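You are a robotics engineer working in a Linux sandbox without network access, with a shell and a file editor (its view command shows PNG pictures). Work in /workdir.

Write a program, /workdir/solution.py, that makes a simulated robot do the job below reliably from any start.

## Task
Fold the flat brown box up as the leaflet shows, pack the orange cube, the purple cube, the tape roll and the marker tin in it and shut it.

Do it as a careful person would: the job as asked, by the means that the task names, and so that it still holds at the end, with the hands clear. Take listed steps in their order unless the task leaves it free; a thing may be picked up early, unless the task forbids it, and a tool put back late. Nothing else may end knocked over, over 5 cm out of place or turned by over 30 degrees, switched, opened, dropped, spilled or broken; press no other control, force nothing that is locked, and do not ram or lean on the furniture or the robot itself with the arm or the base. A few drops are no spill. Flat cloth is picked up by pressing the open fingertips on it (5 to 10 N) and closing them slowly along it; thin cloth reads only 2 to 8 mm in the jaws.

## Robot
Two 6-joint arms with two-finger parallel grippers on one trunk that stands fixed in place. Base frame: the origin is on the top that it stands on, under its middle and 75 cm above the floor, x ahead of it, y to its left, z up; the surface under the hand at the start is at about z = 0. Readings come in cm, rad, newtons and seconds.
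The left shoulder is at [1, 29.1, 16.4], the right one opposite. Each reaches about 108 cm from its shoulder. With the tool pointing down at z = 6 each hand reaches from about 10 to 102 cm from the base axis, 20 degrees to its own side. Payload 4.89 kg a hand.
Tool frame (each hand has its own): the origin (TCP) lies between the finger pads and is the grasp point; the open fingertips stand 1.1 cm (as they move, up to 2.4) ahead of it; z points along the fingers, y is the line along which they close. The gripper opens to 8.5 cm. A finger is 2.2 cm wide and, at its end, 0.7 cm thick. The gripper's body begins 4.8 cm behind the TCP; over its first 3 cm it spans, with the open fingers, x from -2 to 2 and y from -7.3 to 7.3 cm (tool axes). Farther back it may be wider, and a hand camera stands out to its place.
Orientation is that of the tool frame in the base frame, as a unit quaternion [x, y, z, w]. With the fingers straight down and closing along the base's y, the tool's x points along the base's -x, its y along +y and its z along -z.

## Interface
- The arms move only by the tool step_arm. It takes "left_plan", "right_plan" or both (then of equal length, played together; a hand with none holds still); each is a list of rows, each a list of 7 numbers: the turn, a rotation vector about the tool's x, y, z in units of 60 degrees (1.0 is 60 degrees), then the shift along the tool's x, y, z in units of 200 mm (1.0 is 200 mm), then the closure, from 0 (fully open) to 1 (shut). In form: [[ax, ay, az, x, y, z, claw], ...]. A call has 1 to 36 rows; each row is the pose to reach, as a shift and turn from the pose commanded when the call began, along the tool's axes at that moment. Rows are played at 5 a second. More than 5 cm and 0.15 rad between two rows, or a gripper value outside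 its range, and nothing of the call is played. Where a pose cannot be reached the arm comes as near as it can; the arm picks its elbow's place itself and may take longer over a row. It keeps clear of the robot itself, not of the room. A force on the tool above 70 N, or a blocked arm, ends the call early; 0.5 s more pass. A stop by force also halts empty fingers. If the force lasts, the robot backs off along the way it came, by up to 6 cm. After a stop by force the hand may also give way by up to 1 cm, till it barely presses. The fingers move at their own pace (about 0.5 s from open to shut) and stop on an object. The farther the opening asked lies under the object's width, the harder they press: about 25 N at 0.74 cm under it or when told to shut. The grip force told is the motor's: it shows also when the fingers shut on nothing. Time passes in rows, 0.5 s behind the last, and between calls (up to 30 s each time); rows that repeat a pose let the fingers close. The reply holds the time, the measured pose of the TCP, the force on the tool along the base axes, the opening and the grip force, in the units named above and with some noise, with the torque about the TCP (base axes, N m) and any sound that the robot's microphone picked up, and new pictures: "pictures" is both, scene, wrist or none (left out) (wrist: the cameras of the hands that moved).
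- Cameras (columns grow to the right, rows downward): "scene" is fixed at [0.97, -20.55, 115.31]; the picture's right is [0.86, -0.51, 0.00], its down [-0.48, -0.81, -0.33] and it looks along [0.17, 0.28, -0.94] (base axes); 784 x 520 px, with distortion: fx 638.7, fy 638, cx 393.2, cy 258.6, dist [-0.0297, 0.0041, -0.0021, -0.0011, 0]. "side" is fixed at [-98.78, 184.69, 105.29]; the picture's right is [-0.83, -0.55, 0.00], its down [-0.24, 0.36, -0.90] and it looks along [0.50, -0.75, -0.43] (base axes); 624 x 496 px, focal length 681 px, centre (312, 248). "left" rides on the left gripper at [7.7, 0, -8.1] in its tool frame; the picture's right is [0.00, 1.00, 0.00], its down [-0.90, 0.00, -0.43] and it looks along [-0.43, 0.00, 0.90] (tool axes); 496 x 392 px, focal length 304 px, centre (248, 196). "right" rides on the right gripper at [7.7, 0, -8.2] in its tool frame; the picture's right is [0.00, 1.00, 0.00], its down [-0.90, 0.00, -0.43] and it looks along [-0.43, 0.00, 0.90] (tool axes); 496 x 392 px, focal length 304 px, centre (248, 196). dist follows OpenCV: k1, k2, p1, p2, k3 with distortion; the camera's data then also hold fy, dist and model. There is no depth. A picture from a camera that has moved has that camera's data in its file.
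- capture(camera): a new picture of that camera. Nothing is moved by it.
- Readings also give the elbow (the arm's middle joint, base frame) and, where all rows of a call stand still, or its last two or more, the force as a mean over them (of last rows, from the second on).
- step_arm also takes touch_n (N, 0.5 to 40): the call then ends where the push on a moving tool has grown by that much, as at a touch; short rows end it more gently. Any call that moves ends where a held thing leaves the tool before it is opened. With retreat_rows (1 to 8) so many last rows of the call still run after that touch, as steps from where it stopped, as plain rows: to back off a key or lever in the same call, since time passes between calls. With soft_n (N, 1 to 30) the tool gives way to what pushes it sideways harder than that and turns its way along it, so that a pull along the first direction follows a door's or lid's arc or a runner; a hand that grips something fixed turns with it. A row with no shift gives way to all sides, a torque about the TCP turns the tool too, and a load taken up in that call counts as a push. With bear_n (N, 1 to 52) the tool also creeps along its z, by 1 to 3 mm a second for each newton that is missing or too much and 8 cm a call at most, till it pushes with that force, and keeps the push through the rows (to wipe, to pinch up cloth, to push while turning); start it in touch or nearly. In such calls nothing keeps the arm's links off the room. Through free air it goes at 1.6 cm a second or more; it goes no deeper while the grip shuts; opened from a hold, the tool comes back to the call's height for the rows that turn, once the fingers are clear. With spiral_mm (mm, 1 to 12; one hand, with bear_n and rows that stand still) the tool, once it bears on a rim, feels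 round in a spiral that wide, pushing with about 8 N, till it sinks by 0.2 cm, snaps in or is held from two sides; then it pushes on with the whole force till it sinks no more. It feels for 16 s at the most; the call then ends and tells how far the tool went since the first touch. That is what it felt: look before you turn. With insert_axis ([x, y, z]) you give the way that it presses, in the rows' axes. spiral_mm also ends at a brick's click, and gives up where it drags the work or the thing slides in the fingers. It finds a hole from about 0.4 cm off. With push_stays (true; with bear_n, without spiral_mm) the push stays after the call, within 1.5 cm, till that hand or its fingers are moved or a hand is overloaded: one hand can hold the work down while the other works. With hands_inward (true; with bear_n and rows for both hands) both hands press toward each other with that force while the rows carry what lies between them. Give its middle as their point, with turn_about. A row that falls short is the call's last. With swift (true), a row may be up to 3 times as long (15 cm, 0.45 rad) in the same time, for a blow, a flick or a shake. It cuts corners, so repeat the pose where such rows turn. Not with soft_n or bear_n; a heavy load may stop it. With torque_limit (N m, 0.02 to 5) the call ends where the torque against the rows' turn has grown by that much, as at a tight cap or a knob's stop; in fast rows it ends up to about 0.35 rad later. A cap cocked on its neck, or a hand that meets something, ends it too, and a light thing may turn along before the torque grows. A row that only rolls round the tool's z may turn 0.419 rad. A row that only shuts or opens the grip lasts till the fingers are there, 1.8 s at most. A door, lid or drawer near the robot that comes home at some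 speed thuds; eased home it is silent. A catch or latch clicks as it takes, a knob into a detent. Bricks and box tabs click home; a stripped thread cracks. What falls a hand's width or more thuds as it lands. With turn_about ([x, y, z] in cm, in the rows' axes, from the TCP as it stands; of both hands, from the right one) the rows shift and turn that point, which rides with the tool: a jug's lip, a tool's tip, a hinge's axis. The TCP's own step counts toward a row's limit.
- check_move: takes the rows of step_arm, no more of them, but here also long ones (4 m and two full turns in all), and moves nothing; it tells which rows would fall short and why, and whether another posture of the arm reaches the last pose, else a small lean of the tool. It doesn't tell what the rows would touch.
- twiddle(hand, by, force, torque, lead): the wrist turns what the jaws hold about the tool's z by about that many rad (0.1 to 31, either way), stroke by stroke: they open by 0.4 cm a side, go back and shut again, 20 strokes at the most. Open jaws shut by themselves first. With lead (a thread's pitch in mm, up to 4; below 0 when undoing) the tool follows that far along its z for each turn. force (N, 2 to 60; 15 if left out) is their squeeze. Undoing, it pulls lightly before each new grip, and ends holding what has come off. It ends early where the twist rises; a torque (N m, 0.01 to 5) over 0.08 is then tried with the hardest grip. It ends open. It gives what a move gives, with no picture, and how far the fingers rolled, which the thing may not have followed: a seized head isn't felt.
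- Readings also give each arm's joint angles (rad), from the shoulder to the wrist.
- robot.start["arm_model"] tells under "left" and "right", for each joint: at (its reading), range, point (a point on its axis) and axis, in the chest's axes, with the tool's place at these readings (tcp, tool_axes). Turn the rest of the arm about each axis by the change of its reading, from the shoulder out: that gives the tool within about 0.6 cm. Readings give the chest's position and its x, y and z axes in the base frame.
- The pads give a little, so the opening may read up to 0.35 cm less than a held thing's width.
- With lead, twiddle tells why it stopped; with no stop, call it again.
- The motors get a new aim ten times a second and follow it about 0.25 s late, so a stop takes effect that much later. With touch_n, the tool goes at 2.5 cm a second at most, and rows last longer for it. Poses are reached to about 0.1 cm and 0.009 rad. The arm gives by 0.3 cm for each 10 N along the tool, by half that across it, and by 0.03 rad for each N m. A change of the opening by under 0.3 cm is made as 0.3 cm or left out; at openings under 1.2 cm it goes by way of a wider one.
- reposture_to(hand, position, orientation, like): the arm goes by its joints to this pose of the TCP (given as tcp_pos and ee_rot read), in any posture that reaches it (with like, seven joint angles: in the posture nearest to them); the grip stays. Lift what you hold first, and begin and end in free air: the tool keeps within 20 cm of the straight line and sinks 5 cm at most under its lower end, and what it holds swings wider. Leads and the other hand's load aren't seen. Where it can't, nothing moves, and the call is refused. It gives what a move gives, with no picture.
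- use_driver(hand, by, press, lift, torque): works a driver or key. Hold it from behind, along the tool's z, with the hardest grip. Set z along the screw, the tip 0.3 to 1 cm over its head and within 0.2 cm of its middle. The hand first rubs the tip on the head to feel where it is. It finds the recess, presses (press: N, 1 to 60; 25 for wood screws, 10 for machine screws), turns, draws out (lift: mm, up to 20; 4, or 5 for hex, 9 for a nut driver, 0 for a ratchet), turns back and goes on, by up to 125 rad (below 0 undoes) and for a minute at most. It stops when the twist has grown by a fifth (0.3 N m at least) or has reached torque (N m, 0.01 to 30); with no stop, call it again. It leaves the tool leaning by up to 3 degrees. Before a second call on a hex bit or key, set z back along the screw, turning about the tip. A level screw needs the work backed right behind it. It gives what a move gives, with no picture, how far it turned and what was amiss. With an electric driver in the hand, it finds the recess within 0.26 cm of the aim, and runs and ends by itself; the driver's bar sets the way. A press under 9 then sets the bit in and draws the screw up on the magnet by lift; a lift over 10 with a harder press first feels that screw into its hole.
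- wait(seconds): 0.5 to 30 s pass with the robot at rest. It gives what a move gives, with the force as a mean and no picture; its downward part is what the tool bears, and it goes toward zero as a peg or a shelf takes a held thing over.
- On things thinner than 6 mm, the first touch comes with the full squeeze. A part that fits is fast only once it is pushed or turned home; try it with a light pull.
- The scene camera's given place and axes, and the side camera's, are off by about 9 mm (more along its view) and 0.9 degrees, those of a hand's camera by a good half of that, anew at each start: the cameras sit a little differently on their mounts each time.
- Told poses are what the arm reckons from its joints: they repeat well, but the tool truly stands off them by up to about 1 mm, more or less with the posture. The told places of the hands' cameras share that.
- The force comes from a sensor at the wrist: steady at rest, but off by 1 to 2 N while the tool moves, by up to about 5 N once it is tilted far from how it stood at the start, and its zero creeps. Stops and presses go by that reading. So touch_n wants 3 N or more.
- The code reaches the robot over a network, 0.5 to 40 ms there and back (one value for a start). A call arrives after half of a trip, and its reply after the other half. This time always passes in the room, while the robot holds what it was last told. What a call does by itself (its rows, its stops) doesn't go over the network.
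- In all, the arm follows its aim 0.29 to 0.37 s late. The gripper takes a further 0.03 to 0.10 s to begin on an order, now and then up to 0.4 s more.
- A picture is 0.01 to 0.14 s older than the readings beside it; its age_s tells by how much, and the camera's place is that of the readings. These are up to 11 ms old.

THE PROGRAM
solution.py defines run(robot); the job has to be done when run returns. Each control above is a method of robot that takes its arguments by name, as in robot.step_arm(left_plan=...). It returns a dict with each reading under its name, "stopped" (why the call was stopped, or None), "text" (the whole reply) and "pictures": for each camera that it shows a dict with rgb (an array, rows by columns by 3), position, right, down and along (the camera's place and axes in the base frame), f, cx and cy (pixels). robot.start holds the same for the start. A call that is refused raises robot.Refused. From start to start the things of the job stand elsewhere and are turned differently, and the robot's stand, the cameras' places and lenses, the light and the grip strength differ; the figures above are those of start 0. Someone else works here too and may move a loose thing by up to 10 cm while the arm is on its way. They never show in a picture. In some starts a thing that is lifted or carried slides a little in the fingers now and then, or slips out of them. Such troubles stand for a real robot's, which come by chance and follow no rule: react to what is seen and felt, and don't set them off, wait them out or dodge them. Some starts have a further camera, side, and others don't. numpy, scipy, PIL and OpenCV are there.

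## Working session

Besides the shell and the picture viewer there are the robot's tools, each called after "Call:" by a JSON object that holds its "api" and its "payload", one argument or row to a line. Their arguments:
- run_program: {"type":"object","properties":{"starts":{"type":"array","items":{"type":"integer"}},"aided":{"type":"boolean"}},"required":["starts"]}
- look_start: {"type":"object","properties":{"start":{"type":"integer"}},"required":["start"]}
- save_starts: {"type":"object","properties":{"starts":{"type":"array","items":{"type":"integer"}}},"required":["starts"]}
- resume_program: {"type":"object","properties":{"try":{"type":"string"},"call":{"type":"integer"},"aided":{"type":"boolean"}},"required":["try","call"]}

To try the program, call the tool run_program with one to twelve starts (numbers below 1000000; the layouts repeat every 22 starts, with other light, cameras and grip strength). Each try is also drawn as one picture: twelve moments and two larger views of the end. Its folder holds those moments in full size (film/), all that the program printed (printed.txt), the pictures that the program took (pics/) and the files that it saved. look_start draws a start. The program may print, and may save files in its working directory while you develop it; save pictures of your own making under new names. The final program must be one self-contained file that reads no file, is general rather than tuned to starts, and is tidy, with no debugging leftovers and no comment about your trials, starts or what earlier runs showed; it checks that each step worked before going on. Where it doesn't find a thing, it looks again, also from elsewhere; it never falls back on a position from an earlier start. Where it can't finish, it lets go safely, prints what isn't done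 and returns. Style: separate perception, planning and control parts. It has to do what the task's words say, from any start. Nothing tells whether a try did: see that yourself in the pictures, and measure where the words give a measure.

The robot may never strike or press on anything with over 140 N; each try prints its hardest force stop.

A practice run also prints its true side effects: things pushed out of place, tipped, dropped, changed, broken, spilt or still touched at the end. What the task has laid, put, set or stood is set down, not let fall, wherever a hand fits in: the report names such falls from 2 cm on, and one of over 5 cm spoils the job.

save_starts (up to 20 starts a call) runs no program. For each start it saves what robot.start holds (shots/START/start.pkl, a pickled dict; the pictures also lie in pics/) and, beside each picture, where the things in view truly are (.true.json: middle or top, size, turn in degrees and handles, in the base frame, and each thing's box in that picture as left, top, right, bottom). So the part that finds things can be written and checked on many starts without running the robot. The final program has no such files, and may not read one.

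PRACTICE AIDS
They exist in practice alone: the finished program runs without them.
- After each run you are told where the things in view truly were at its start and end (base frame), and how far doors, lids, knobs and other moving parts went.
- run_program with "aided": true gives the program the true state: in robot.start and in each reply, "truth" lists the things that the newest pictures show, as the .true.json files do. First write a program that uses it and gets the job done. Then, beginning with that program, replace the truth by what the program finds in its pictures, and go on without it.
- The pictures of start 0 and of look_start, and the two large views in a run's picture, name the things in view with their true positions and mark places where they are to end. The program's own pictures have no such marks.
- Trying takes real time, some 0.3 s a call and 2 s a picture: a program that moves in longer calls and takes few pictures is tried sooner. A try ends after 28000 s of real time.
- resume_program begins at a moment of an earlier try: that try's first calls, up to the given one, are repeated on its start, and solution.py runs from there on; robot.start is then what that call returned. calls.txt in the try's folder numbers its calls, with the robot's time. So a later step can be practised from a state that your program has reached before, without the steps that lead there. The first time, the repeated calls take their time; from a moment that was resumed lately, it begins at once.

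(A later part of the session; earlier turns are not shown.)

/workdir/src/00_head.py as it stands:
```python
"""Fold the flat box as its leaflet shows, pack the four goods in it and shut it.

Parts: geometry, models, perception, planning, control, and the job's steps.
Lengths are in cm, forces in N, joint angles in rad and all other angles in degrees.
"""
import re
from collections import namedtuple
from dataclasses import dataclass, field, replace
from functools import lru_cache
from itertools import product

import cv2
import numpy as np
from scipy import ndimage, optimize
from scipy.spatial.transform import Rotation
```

```bash
cd /workdir; ls; ls src dev; wc -l src/*; tail -3 runs/063_start11/calls.txt; cat dev/mk.sh; cat dev/x17.py
```

```text
__pycache__
dev
pics
runs
shots
solution.py
src
start0
view
dev:
f2.py
feas.py
guard.py
kin.py
layouts.py
lib0.py
m.py
mk.sh
mont.py
ortho.py
t1.py
t10.py
t11.py
t2.py
t3.py
t4.py
t5.py
t6.py
t7.py
t8.py
t9.py
x1.py
x10.py
x11.py
x12.py
x13.py
x14.py
x15.py
x16.py
x17.py
x18.py
x2.py
x3.py
x4.py
x5.py
x6.py
x7.py
x8.py
x9.py
x_lib.py
y_lib.py

src:
00_head.py
10_geometry.py
30_motion.py
40_strokes.py
50_control.py
60_folder.py
   17 src/00_head.py
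  304 src/10_geometry.py
  116 src/30_motion.py
  197 src/40_strokes.py
  121 src/50_control.py
  138 src/60_folder.py
  893 total
465 643.3 s capture
466 643.3 s capture
467 643.4 s capture
#!/bin/bash
cd /workdir; cat src/00_head.py src/10_geometry.py src/30_motion.py src/40_strokes.py src/50_control.py src/60_folder.py dev/y_lib.py dev/$1.py > solution.py; python3 -m py_compile solution.py
def run(robot):
    ang={'right side':89,'left side':89,'right front ear':90,'left front ear':90,'right back ear':83,'left back ear':85,'front':90,'inner':91,'rim':89,'flap':104,'left wing':88,'right wing':87,'lid':46,'back':20.5}
    B,a,sc,E=lab(robot,ang,(50.8,-22.8,-93),(21.5,-16.0,-6)); h='left'; g='right'; x=-3; R=upright(90)
    def pt(s,reach):
        return apply(panel_frame('lid',{'back':20.5+69.5*s,'lid':46+44*s}),[x,15+reach,0])+[0,1.1,0]
    print(a.travel(sc,h,sc.box@at_tip((x,27,24),R),1.0))
    best=[]
    for Rg,cost in PIN_TURNS:
        P=np.array([at_tip(q,Rg) for q in [(5,-9.6,5.3),(5,-9.6,12)]])
        room,_,balls=arm_room(sc,g,(sc.box@P)[None],1.0)
        ap=ball_gaps(balls[0],GUARD,balls_of(h,joints_for(h,sc.box@at_tip(pt(.75,14),R)),1.),GUARD).min()
        lid=(replace(sc,angles={**ang,'back':75,'lid':80}).box_distance(balls[0],('front','rim','inner','right front ear','right side'))-RADII).min()
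        if room[0]>0: best.append((min(room[0],ap,lid,3)-.3*cost,room[0],ap,lid,Rg))
    best=max(best,key=lambda b:b[0]); print(best[:4],best[4][:,2]); B.pin(g,at_tip((5,-9.6,5.3),best[-1]),20)
    E.cams='left right side'
    B.trace(h,[(x,26,17.3)],R,step=2); B.trace(h,[(x,21,17.8),pt(.21,16.3)],R,step=1); E.check(sc,'90',h); s0=.21
    for s in (.35,.45,.55,.65,.75,.82,.88,.94,1):
        if s==.82: B.release(g); B.arms.shift(g,[0,-8,3]); E.check(sc,'unpinned',h)
        if B.trace(h,[pt(u,np.interp(u,[.21,.5,1],[16.3,14,14])) for u in np.linspace(s0,s,5)[1:]],R,step=.8,settle=2,touch_n=12): print('TOUCH'); E.check(sc,f'{s}',h); return
        E.check(sc,f'{s}',h); s0=s
    a.feel(h,-1.5*Z,8); E.check(sc,'pressed',h); a.wait(5); a.withdraw(h,6*Z); E.check(sc,'free',h); a.wait(20); E.check(sc,'later',h,'left right side scene')
```

```bash
cd /workdir; cat src/00_head.py src/10_geometry.py src/30_motion.py
```

```text
"""Fold the flat box as its leaflet shows, pack the four goods in it and shut it.

Parts: geometry, models, perception, planning, control, and the job's steps.
Lengths are in cm, forces in N, joint angles in rad and all other angles in degrees.
"""
import re
from collections import namedtuple
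from dataclasses import dataclass, field, replace
from functools import lru_cache
from itertools import product

import cv2
import numpy as np
from scipy import ndimage, optimize
from scipy.spatial.transform import Rotation


# ======================================================================================
# Geometry
# ======================================================================================
X, Y, Z = np.eye(3)
HANDS = ("left", "right")


class Failed(Exception):
    """A step of the job did not work."""


def other(hand):
    return HANDS[hand == "left"]


def unit(v):
    v = np.asarray(v, float)
    return v / np.linalg.norm(v, axis=-1, keepdims=True)


def wrap(deg, period=360.0):
    return (deg + period / 2) % period - period / 2


def heading(deg):
    return np.array([np.cos(np.radians(deg)), np.sin(np.radians(deg)), 0.0])


def turn(axis, deg):
    """Rotation matrix about a unit axis."""
    k = np.array([[0, -axis[2], axis[1]], [axis[2], 0, -axis[0]], [-axis[1], axis[0], 0]], float)
    a = np.radians(deg)
    return np.eye(3) + np.sin(a) * k + (1 - np.cos(a)) * k @ k


def pose(p=(0, 0, 0), R=np.eye(3)):
    T = np.eye(4)
    T[:3, :3], T[:3, 3] = R, p
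    return T


def planar(x, y, yaw):
    return pose((x, y, 0), turn(Z, yaw))


def yaw_of(T):
    return np.degrees(np.arctan2(T[1, 0], T[0, 0]))


def hinge(point, axis, deg):
    R = turn(axis, deg)
    return pose(point - R @ point, R)


def apply(T, points):
    return np.asarray(points, float) @ T[:3, :3].T + T[:3, 3]


def apply_all(Ts, points):
    """The points under each of several transforms."""
    return points @ np.swapaxes(Ts[..., :3, :3], -1, -2) + Ts[..., None, :3, 3]


def shifted(T, by):
    T = np.array(T)
    T[..., :3, 3] += by
    return T


def blend(A, B, share):
    """The pose that lies this share of the way from A to B."""
    spin = Rotation.from_matrix(A[:3, :3].T @ B[:3, :3]).as_rotvec()
    return pose(A[:3, 3] + share * (B - A)[:3, 3], A[:3, :3] @ Rotation.from_rotvec(share * spin).as_matrix())


def gap(A, B):
    """Distance (cm) and angle (rad) between two poses."""
    cos = (np.trace(A[:3, :3].T @ B[:3, :3]) - 1) / 2
    return np.linalg.norm((A - B)[:3, 3]), np.arccos(np.clip(cos, -1, 1))


def upright(facing, lean=0.0, toward=0.0):
    """Fingers down, the hand camera on the side `facing`, the wrist leaning to the side `toward`."""
    return turn(heading(toward + 90), lean) @ turn(Z, facing) @ np.diag([1.0, -1.0, -1.0])


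# ======================================================================================
# Models: the arms
# ======================================================================================
MIRROR = {"left": -1.0, "right": 1.0}
SHOULDER = {"left": np.array([6.0, 42.0, 16.4]), "right": np.array([6.0, -42.0, 16.4])}
UPPER_ARM, FOREARM, WRIST_LINK, TOOL_LENGTH = 42.5, 39.2, 10.0, 24.2
SHOULDER_OUT, ELBOW_IN, WRIST_OUT = 13.8, 13.1, 12.7
JOINT_LOW = np.array([-2.9, -1.6, 0.3, -1.1, 0.35, -3.03])
JOINT_HIGH = np.array([2.9, 1.9, 2.76, 4.7, 2.8, 3.03])
FULL_OPENING = 8.5


def opening(claw):
    return FULL_OPENING * (1 - claw)


def claw_for(width):
    return float(np.clip(1 - width / FULL_OPENING, 0, 1))


def tip_ahead(claw):
    """How far the fingertips stand ahead of the TCP."""
    return np.interp(claw, [0, 0.25, 0.5, 0.75, 1], [1.1, 1.7, 2.12, 2.33, 2.36])


def at_tip(point, R, claw=1.0, finger=0):
    """The TCP pose that puts the end of one finger (+1, -1), or the middle of both (0), at a point."""
    offset = [0, finger * (opening(claw) / 2 + 0.35), tip_ahead(claw)]
    return pose(np.asarray(point, float) - R @ offset, R)


def joints_for(hand, poses):
    """Joint angles for TCP poses (elbow up, wrist not flipped); NaN where there are none."""
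    s, side_step = MIRROR[hand], SHOULDER_OUT - ELBOW_IN + WRIST_OUT
    x, t = poses[..., :3, 0], poses[..., :3, 2]
    r = poses[..., :3, 3] - TOOL_LENGTH * t - SHOULDER[hand]
    dot = lambda a, b: (a * b).sum(-1)
    with np.errstate(invalid="ignore"):
        phi = np.arctan2(r[..., 1], r[..., 0]) - s * np.arcsin(side_step / np.hypot(r[..., 0], r[..., 1]))
        phi = (phi + np.pi) % (2 * np.pi) - np.pi
        u = np.stack([np.cos(phi), np.sin(phi), 0 * phi], -1)
        psi = np.arctan2(-dot(t, u), -t[..., 2])
        d = u * np.cos(psi)[..., None] - Z * np.sin(psi)[..., None]
        out, up = dot(r, u) - WRIST_LINK * np.cos(psi), r[..., 2] + WRIST_LINK * np.sin(psi)
        elbow = np.arccos((out ** 2 + up ** 2 - UPPER_ARM ** 2 - FOREARM ** 2) / (2 * UPPER_ARM * FOREARM))
        lift = np.arctan2(out, up) - np.arctan2(FOREARM * np.sin(elbow), UPPER_ARM + FOREARM * np.cos(elbow))
        bend = np.arccos(s * (t[..., 1] * u[..., 0] - t[..., 0] * u[..., 1]))
        roll = s * np.arctan2(dot(np.cross(-d, x), t), dot(-d, x))
    return np.stack([s * phi, lift, elbow, lift + elbow - psi, bend, roll], -1)


def arm_frame(hand, q):
    """The vectors that the arm's links run along: shoulder point, up, the joints' common axis, upper
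    arm, forearm, wrist link, and the tool's x, y and z."""
    s = MIRROR[hand]
    sin, cos = (lambda a: np.sin(a)[..., None]), (lambda a: np.cos(a)[..., None])
    phi, fore, psi = s * q[..., 0], q[..., 1] + q[..., 2], q[..., 1] + q[..., 2] - q[..., 3]
    u, a = X * cos(phi) + Y * sin(phi), s * (Y * cos(phi) - X * sin(phi))
    d = u * cos(psi) - Z * sin(psi)
    t = a * cos(q[..., 4]) - (u * sin(psi) + Z * cos(psi)) * sin(q[..., 4])
    x = -d * cos(q[..., 5]) - s * np.cross(t, d) * sin(q[..., 5])
    return np.stack([SHOULDER[hand] + 0 * u, Z + 0 * u, a, u * sin(q[..., 1]) + Z * cos(q[..., 1]),
                     u * sin(fore) + Z * cos(fore), d, x, np.cross(t, x), t], -2)


TCP_MIX = np.array([1, 0, SHOULDER_OUT - ELBOW_IN + WRIST_OUT, UPPER_ARM, FOREARM, WRIST_LINK, 0, 0, TOOL_LENGTH])


def tcp_for(hand, q):
    frame = arm_frame(hand, q)
    T = np.zeros(q.shape[:-1] + (4, 4))
    T[..., :3, :3], T[..., :3, 3], T[..., 3, 3] = np.swapaxes(frame[..., 6:, :], -1, -2), TCP_MIX @ frame, 1
    return T


@lru_cache(None)
def ball_model(claw):
    """The arm as balls: their middles as mixes of arm_frame's vectors, their radii and their parts."""
    inner, wrist = SHOULDER_OUT - ELBOW_IN, TCP_MIX[2]
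    balls = [("base", 7.0, 1, z, 0, 0, 0, 0, 0, 0, 0) for z in (-11, -5, 1)]
    balls += [("shoulder", 6.0, 1, 0, a, 0, 0, 0, 0, 0, 0) for a in (7, 11.5, 15.8)]
    balls += [("upper", 5.0, 1, 0, SHOULDER_OUT, h, 0, 0, 0, 0, 0) for h in np.linspace(6, 38, 8)]
    balls += [("elbow", 5.7, 1, 0, a, UPPER_ARM, 0, 0, 0, 0, 0) for a in (2.5, 8.5, 14.5)]
    balls += [("fore", 4.0, 1, 0, inner, UPPER_ARM, h, 0, 0, 0, 0) for h in np.linspace(5, 35, 8)]
    balls += [("wrist", 4.1, 1, 0, inner + a, UPPER_ARM, FOREARM, 0, 0, 0, 0) for a in (-2, 2, 6, 10)]
    balls += [("wrist", 4.1, 1, 0, wrist, UPPER_ARM, FOREARM, d, 0, 0, 0) for d in (-1, 3, 7, 11)]
    balls += [("wrist", 4.1, 1, 0, wrist, UPPER_ARM, FOREARM, WRIST_LINK, 0, 0, t) for t in (-2, 4)]
    half, tip, knuckle = opening(claw) / 2, tip_ahead(claw), 6.0 - claw
    hand = [("hand", 3.9, 0, 0, z) for z in (-16.5, -13.3, -10.3)]
    hand += [("hand", 1.9, 8.2, 0, -9.2), ("hand", 1.0, 5.5, 0, -10.5), ("hand", 1.9, -3.7, 0, -9.2),
             ("hand", 2.0, 0, 0, -6.6)]
    for s in (1, -1):
        hand += [("hand", 1.8, 0, s * knuckle, -6.6), ("hand", 2.0, 0, s * 2.8, -6.6),
                 ("hand", 1.6, 0, s * (half + 1.8 + knuckle) / 2, (tip - 11.8) / 2),
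                 ("link", 1.6, 0, s * (half + 1.6), tip - 5.2),
                 ("pad", 1.1, 0, s * (half + 0.5), tip - 2.9), ("pad", 1.0, 0, s * (half + 0.4), tip - 1.0)]
    balls += [(part, r, *TCP_MIX[:6], x, y, TOOL_LENGTH + z) for part, r, x, y, z in hand]
    return np.array([b[2:] for b in balls], float), np.array([b[1] for b in balls]), np.array([b[0] for b in balls])


RADII, PARTS = ball_model(0.0)[1:]
HEAVY = np.isin(PARTS, ("base", "shoulder", "upper"))
GRIPPER = np.isin(PARTS, ("hand", "link", "pad"))
GUARD = RADII + 2.0 * HEAVY + 0.5 * (PARTS == "upper")  # the robot keeps this far from its own heavy links


def balls_of(hand, q, claw):
    return ball_model(round(float(claw), 2))[0] @ arm_frame(hand, q)


def ball_gaps(A, ra, B, rb):
    """The least gap between two sets of balls; leading axes broadcast."""
    square = (A * A).sum(-1)[..., :, None] + (B * B).sum(-1)[..., None, :] - 2 * A @ np.swapaxes(B, -1, -2)
    return (np.sqrt(np.maximum(square, 0)) - ra[:, None] - rb).min((-1, -2))


POST = [((-0.5, 0, 0), (-0.5, 0, 1), 5.0), ((-9, 0, 9), (2.5, 0, 9), 3.0), ((0, 0, 10), (-24, 0, 100), 2.6)]
BASES = [((6, y, -9), (6, y, 16), 7.5) for y in (-42, 42)]


def rod_distance(points, rods):
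    """Distance to the nearest of some round rods (two ends and a radius each)."""
    distances = []
    for a, b, radius in rods:
        offset, axis = points - np.array(a), np.subtract(b, a)
        offset = offset - np.clip(offset @ axis / (axis @ axis), 0, 1)[..., None] * axis
        distances.append(np.sqrt(np.einsum("...i,...i", offset, offset)) - radius)
    return np.min(distances, axis=0)


# ======================================================================================
# Models: the box, in its own frame (x to its right, y toward the lid, z up from the table)
# ======================================================================================
CARD = 0.3


def mirrored(half):
    return list(half) + [(-x, y) for x, y in reversed(half)]


def box_panels():
    """Each panel's parent, a point on its crease, the crease's axis and its outline when flat."""
    panels = {
        "floor": (None, (0, 0), X, mirrored([(9.4, -9.9), (9.4, 9.9)])),
        "front": ("floor", (0, -9.9), -X, mirrored([(9.4, -14.9), (9.4, -9.9)])),
        "rim": ("front", (0, -14.9), -X, mirrored([(9.05, -15.55), (9.05, -14.9)])),
        "inner": ("rim", (0, -15.55), -X, mirrored([(8.8, -20.35), (9.05, -15.55)])),
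        "back": ("floor", (0, 9.9), X, mirrored([(9.25, 9.9), (9.25, 15.0)])),
        "lid": ("back", (0, 15.0), X, mirrored([(9.0, 15.0), (9.0, 33.5)])),
        "flap": ("lid", (0, 33.5), X, mirrored([(8.4, 33.5), (7.35, 37.6)])),
    }
    for s, name in ((1, "right"), (-1, "left")):
        flip = lambda points, sy=1: [(s * x, sy * y) for x, y in points]
        ear = [(9.65, 9.55), (14.25, 9.55), (14.25, 13.6), (13.3, 15.4), (9.65, 15.4)]
        wing = [(9.0, 15.3), (10.4, 15.9), (12.1, 17.7), (13.2, 20.0), (13.2, 31.2), (9.0, 32.8)]
        panels[name + " side"] = ("floor", (9.4 * s, 0), -s * Y, flip([(9.4, -9.7), (14.4, -9.7), (14.4, 9.7), (9.4, 9.7)]))
        panels[name + " front ear"] = (name + " side", (0, -9.55), -X, flip(ear, -1))
        panels[name + " back ear"] = (name + " side", (0, 9.55), X, flip(ear))
        panels[name + " wing"] = ("lid", (9.0 * s, 0), -s * Y, flip(wing))
    return {name: Panel(parent, np.array([*point, CARD / 2]), axis, np.array(outline))
            for name, (parent, point, axis, outline) in panels.items()}


Panel = namedtuple("Panel", "parent point axis outline")
PANELS = box_panels()


def panel_frame(name, angles):
    """The transform from the flat blank to where this panel is with the creases at these angles."""
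    panel = PANELS[name]
    if panel.parent is None:
        return np.eye(4)
    return panel_frame(panel.parent, angles) @ hinge(panel.point, panel.axis, angles.get(name, 0.0))


def raised_blocks(angles):
    """The panels that are off the table, as blocks: (pose of the middle, half sizes)."""
    blocks = {}
    for name, panel in PANELS.items():
        low, high, frame = panel.outline.min(0), panel.outline.max(0), panel_frame(name, angles)
        if not np.allclose(frame, np.eye(4), atol=0.1):
            blocks[name] = frame @ pose([*(low + high) / 2, CARD / 2]), np.array([*(high - low) / 2, CARD / 2])
    return blocks


def edge_points(outline, spacing, z):
    """Points along a closed outline."""
    corners = np.column_stack([outline, np.full(len(outline), z)])
    return np.concatenate([np.linspace(a, b, int(np.linalg.norm(b - a) / spacing) + 1, endpoint=False)
                           for a, b in zip(corners, np.roll(corners, -1, 0))])


def box_points(angles):
    return np.concatenate([apply(panel_frame(name, angles), edge_points(panel.outline, 4.0, CARD / 2))
                           for name, panel in PANELS.items()])


def block_distance(points, block):
    T, half = block
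    over = np.abs((points - T[:3, 3]) @ T[:3, :3]) - half
    outside = np.maximum(over, 0)
    return np.sqrt(np.einsum("...i,...i", outside, outside)) + np.minimum(over.max(-1), 0)


# The leaflet's stand, in its own frame: x from the middle of its foot away from the reader.
LEAFLET_WIDTH, LEAFLET_DEPTH, LEAFLET_HEIGHT = 42.0, 19.3, 26.5
LEAFLET_UP, LEAFLET_FACE = turn(Y, 30) @ Z, turn(Y, 30) @ -X
TRAY_SIZE, TRAY_FLOOR, TRAY_RIM = np.array([21.0, 24.0]), 0.4, 1.3


def leaflet_distance(points, leaflet):
    local = (points - leaflet[:3, 3]) @ leaflet[:3, :3]
    section = np.maximum.reduce([local @ LEAFLET_FACE, -local[..., 0], local[..., 0] - LEAFLET_DEPTH,
                                 local[..., 2] - LEAFLET_HEIGHT])
    beside = np.abs(local[..., 1]) - LEAFLET_WIDTH / 2
    return np.hypot(np.maximum(section, 0), np.maximum(beside, 0)) + np.minimum(np.maximum(section, beside), 0)


# ======================================================================================
# Planning: free space
# ======================================================================================
@dataclass
class Scene:
    """What is known of the things on the table."""
    box: np.ndarray = None
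    angles: dict = field(default_factory=dict)
    leaflet: np.ndarray = None
    tray: np.ndarray = None
    clutter: tuple = ()

    def furniture_distance(self, points):
        """Distance to the leaflet and to the tray with its goods."""
        distance = np.full(points.shape[:-1], 99.0)
        if self.leaflet is not None:
            distance = leaflet_distance(points, self.leaflet)
        if self.tray is not None:
            for half in ([*TRAY_SIZE / 2, TRAY_RIM], [*TRAY_SIZE / 2 - 2.0, 4.0]):
                distance = np.minimum(distance, block_distance(points, (self.tray, np.array(half))))
        for block in self.clutter:
            distance = np.minimum(distance, block_distance(points, block))
        return distance

    def box_distance(self, points, skip=()):
        """Distance to the raised panels of the box."""
        distance = np.full(points.shape[:-1], 99.0)
        if self.box is not None:
            for name, (T, half) in raised_blocks(self.angles).items():
                if name not in skip:
                    distance = np.minimum(distance, block_distance(points, (self.box @ T, half)))
        return distance

    def box_room(self, places, shapes):
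        """The room around the box at each place, in all these shapes. Flat card slides under the robot."""
        points = np.unique(np.concatenate([box_points(angles) for angles in shapes]).round(1), axis=0)
        raised = apply_all(places, points[points[:, 2] > 2 * CARD])
        return np.minimum.reduce([self.furniture_distance(apply_all(places, points)).min(-1),
                                  rod_distance(raised, POST + BASES).min(-1, initial=99.0),
                                  places[..., 0, 3] - 6.0])


def own_clearance(hand, q, balls):
    """How far an arm is from its joints' ends (1 cm for 0.015 rad), from itself and from the post."""
    far, fore = GRIPPER | (PARTS == "wrist"), PARTS == "fore"
    room = np.minimum.reduce([
        np.minimum(q - JOINT_LOW, JOINT_HIGH - q).min(-1) / 0.015,
        ball_gaps(balls[..., far, :], RADII[far], balls[..., HEAVY, :], GUARD[HEAVY] + 0.8),
        ball_gaps(balls[..., GRIPPER, :], RADII[GRIPPER], balls[..., fore, :], RADII[fore] + 0.5),
        (rod_distance(balls[..., 6:, :], POST) - RADII[6:]).min(-1) - 0.5])
    return np.nan_to_num(room, nan=-99.0)


def clearance(scene, hand, q, claw, neighbour=None, touching=None):
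    """The least room around an arm at joint angles q. `neighbour` holds the other arm's balls.
    With `touching` (the panels being worked on) the fingers may meet the table and the box."""
    balls = balls_of(hand, q, claw)
    moving, radii, parts = balls[..., 3:, :], RADII[3:], PARTS[3:]
    solid = np.minimum(scene.box_distance(moving, touching or ()), moving[..., 2] - CARD) - radii
    if touching is not None:
        solid = solid[..., ~np.isin(parts, ("pad", "link"))]
    room = np.minimum.reduce([own_clearance(hand, q, balls), solid.min(-1),
                              (scene.furniture_distance(moving) - radii).min(-1)])
    if neighbour is not None:
        room = np.minimum(room, ball_gaps(balls, GUARD, neighbour, GUARD))
    return np.nan_to_num(room, nan=-99.0)


def joint_line(a, b, step=0.04):
    return np.linspace(a, b, int(np.abs(b - a).max() / step) + 2)


def find_route(room_at, start, goal, tries=400):
    """Joint-space corners of a free way from start to goal (two trees that grow toward each other).
    The way keeps 2.5 cm of room, less only near ends that have less. Returns None if there is none."""
    rng = np.random.default_rng(0)
    ends = np.array([start, goal])
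    end_room = np.minimum(room_at(ends) - 0.25, 2.5)

    def free_part(a, b):
        line = joint_line(a, b)
        from_ends = np.linalg.norm(line[:, None] - ends, axis=-1)
        needed = np.minimum((end_room + 2.5 * from_ends).min(1), 2.5)
        blocked = np.flatnonzero(room_at(line) < needed)
        return (line, True) if len(blocked) == 0 else (line[:blocked[0]], False)

    if free_part(start, goal)[1]:
        return [start, goal]
    trees = [[[start]], [[goal]]]
    for k in range(tries):
        target = blend_joints(start, goal, rng.uniform()) + rng.normal(0, 0.25 + 0.5 * k / tries, 6) * [1, 1, 1, 1, 0.6, 2]
        joined = []
        for tree in trees:
            branch = min(tree, key=lambda way: np.linalg.norm(way[-1] - target))
            line, whole = free_part(branch[-1], target)
            if len(line) > 2:
                tree.append(branch + [line[-1] if whole else line[-2]])
                target = tree[-1][-1]
            joined.append(tree[-1] if len(line) > 2 and (whole or not joined) else None)
        if all(way is not None for way in joined):
            way = joined[0] + joined[1][-2::-1]
            way = way if way[0] is start else way[::-1]
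            for _ in range(30):
                dense = np.concatenate([joint_line(a, b, 0.15)[:-1] for a, b in zip(way, way[1:])] + [[goal]])
                i, j = np.sort(rng.integers(len(dense), size=2))
                if j > i + 1 and free_part(dense[i], dense[j])[1]:
                    way = [*dense[:i + 1], *dense[j:]]
            return way
        trees.reverse()
    return None


def blend_joints(a, b, share):
    return a + share * (b - a)
```

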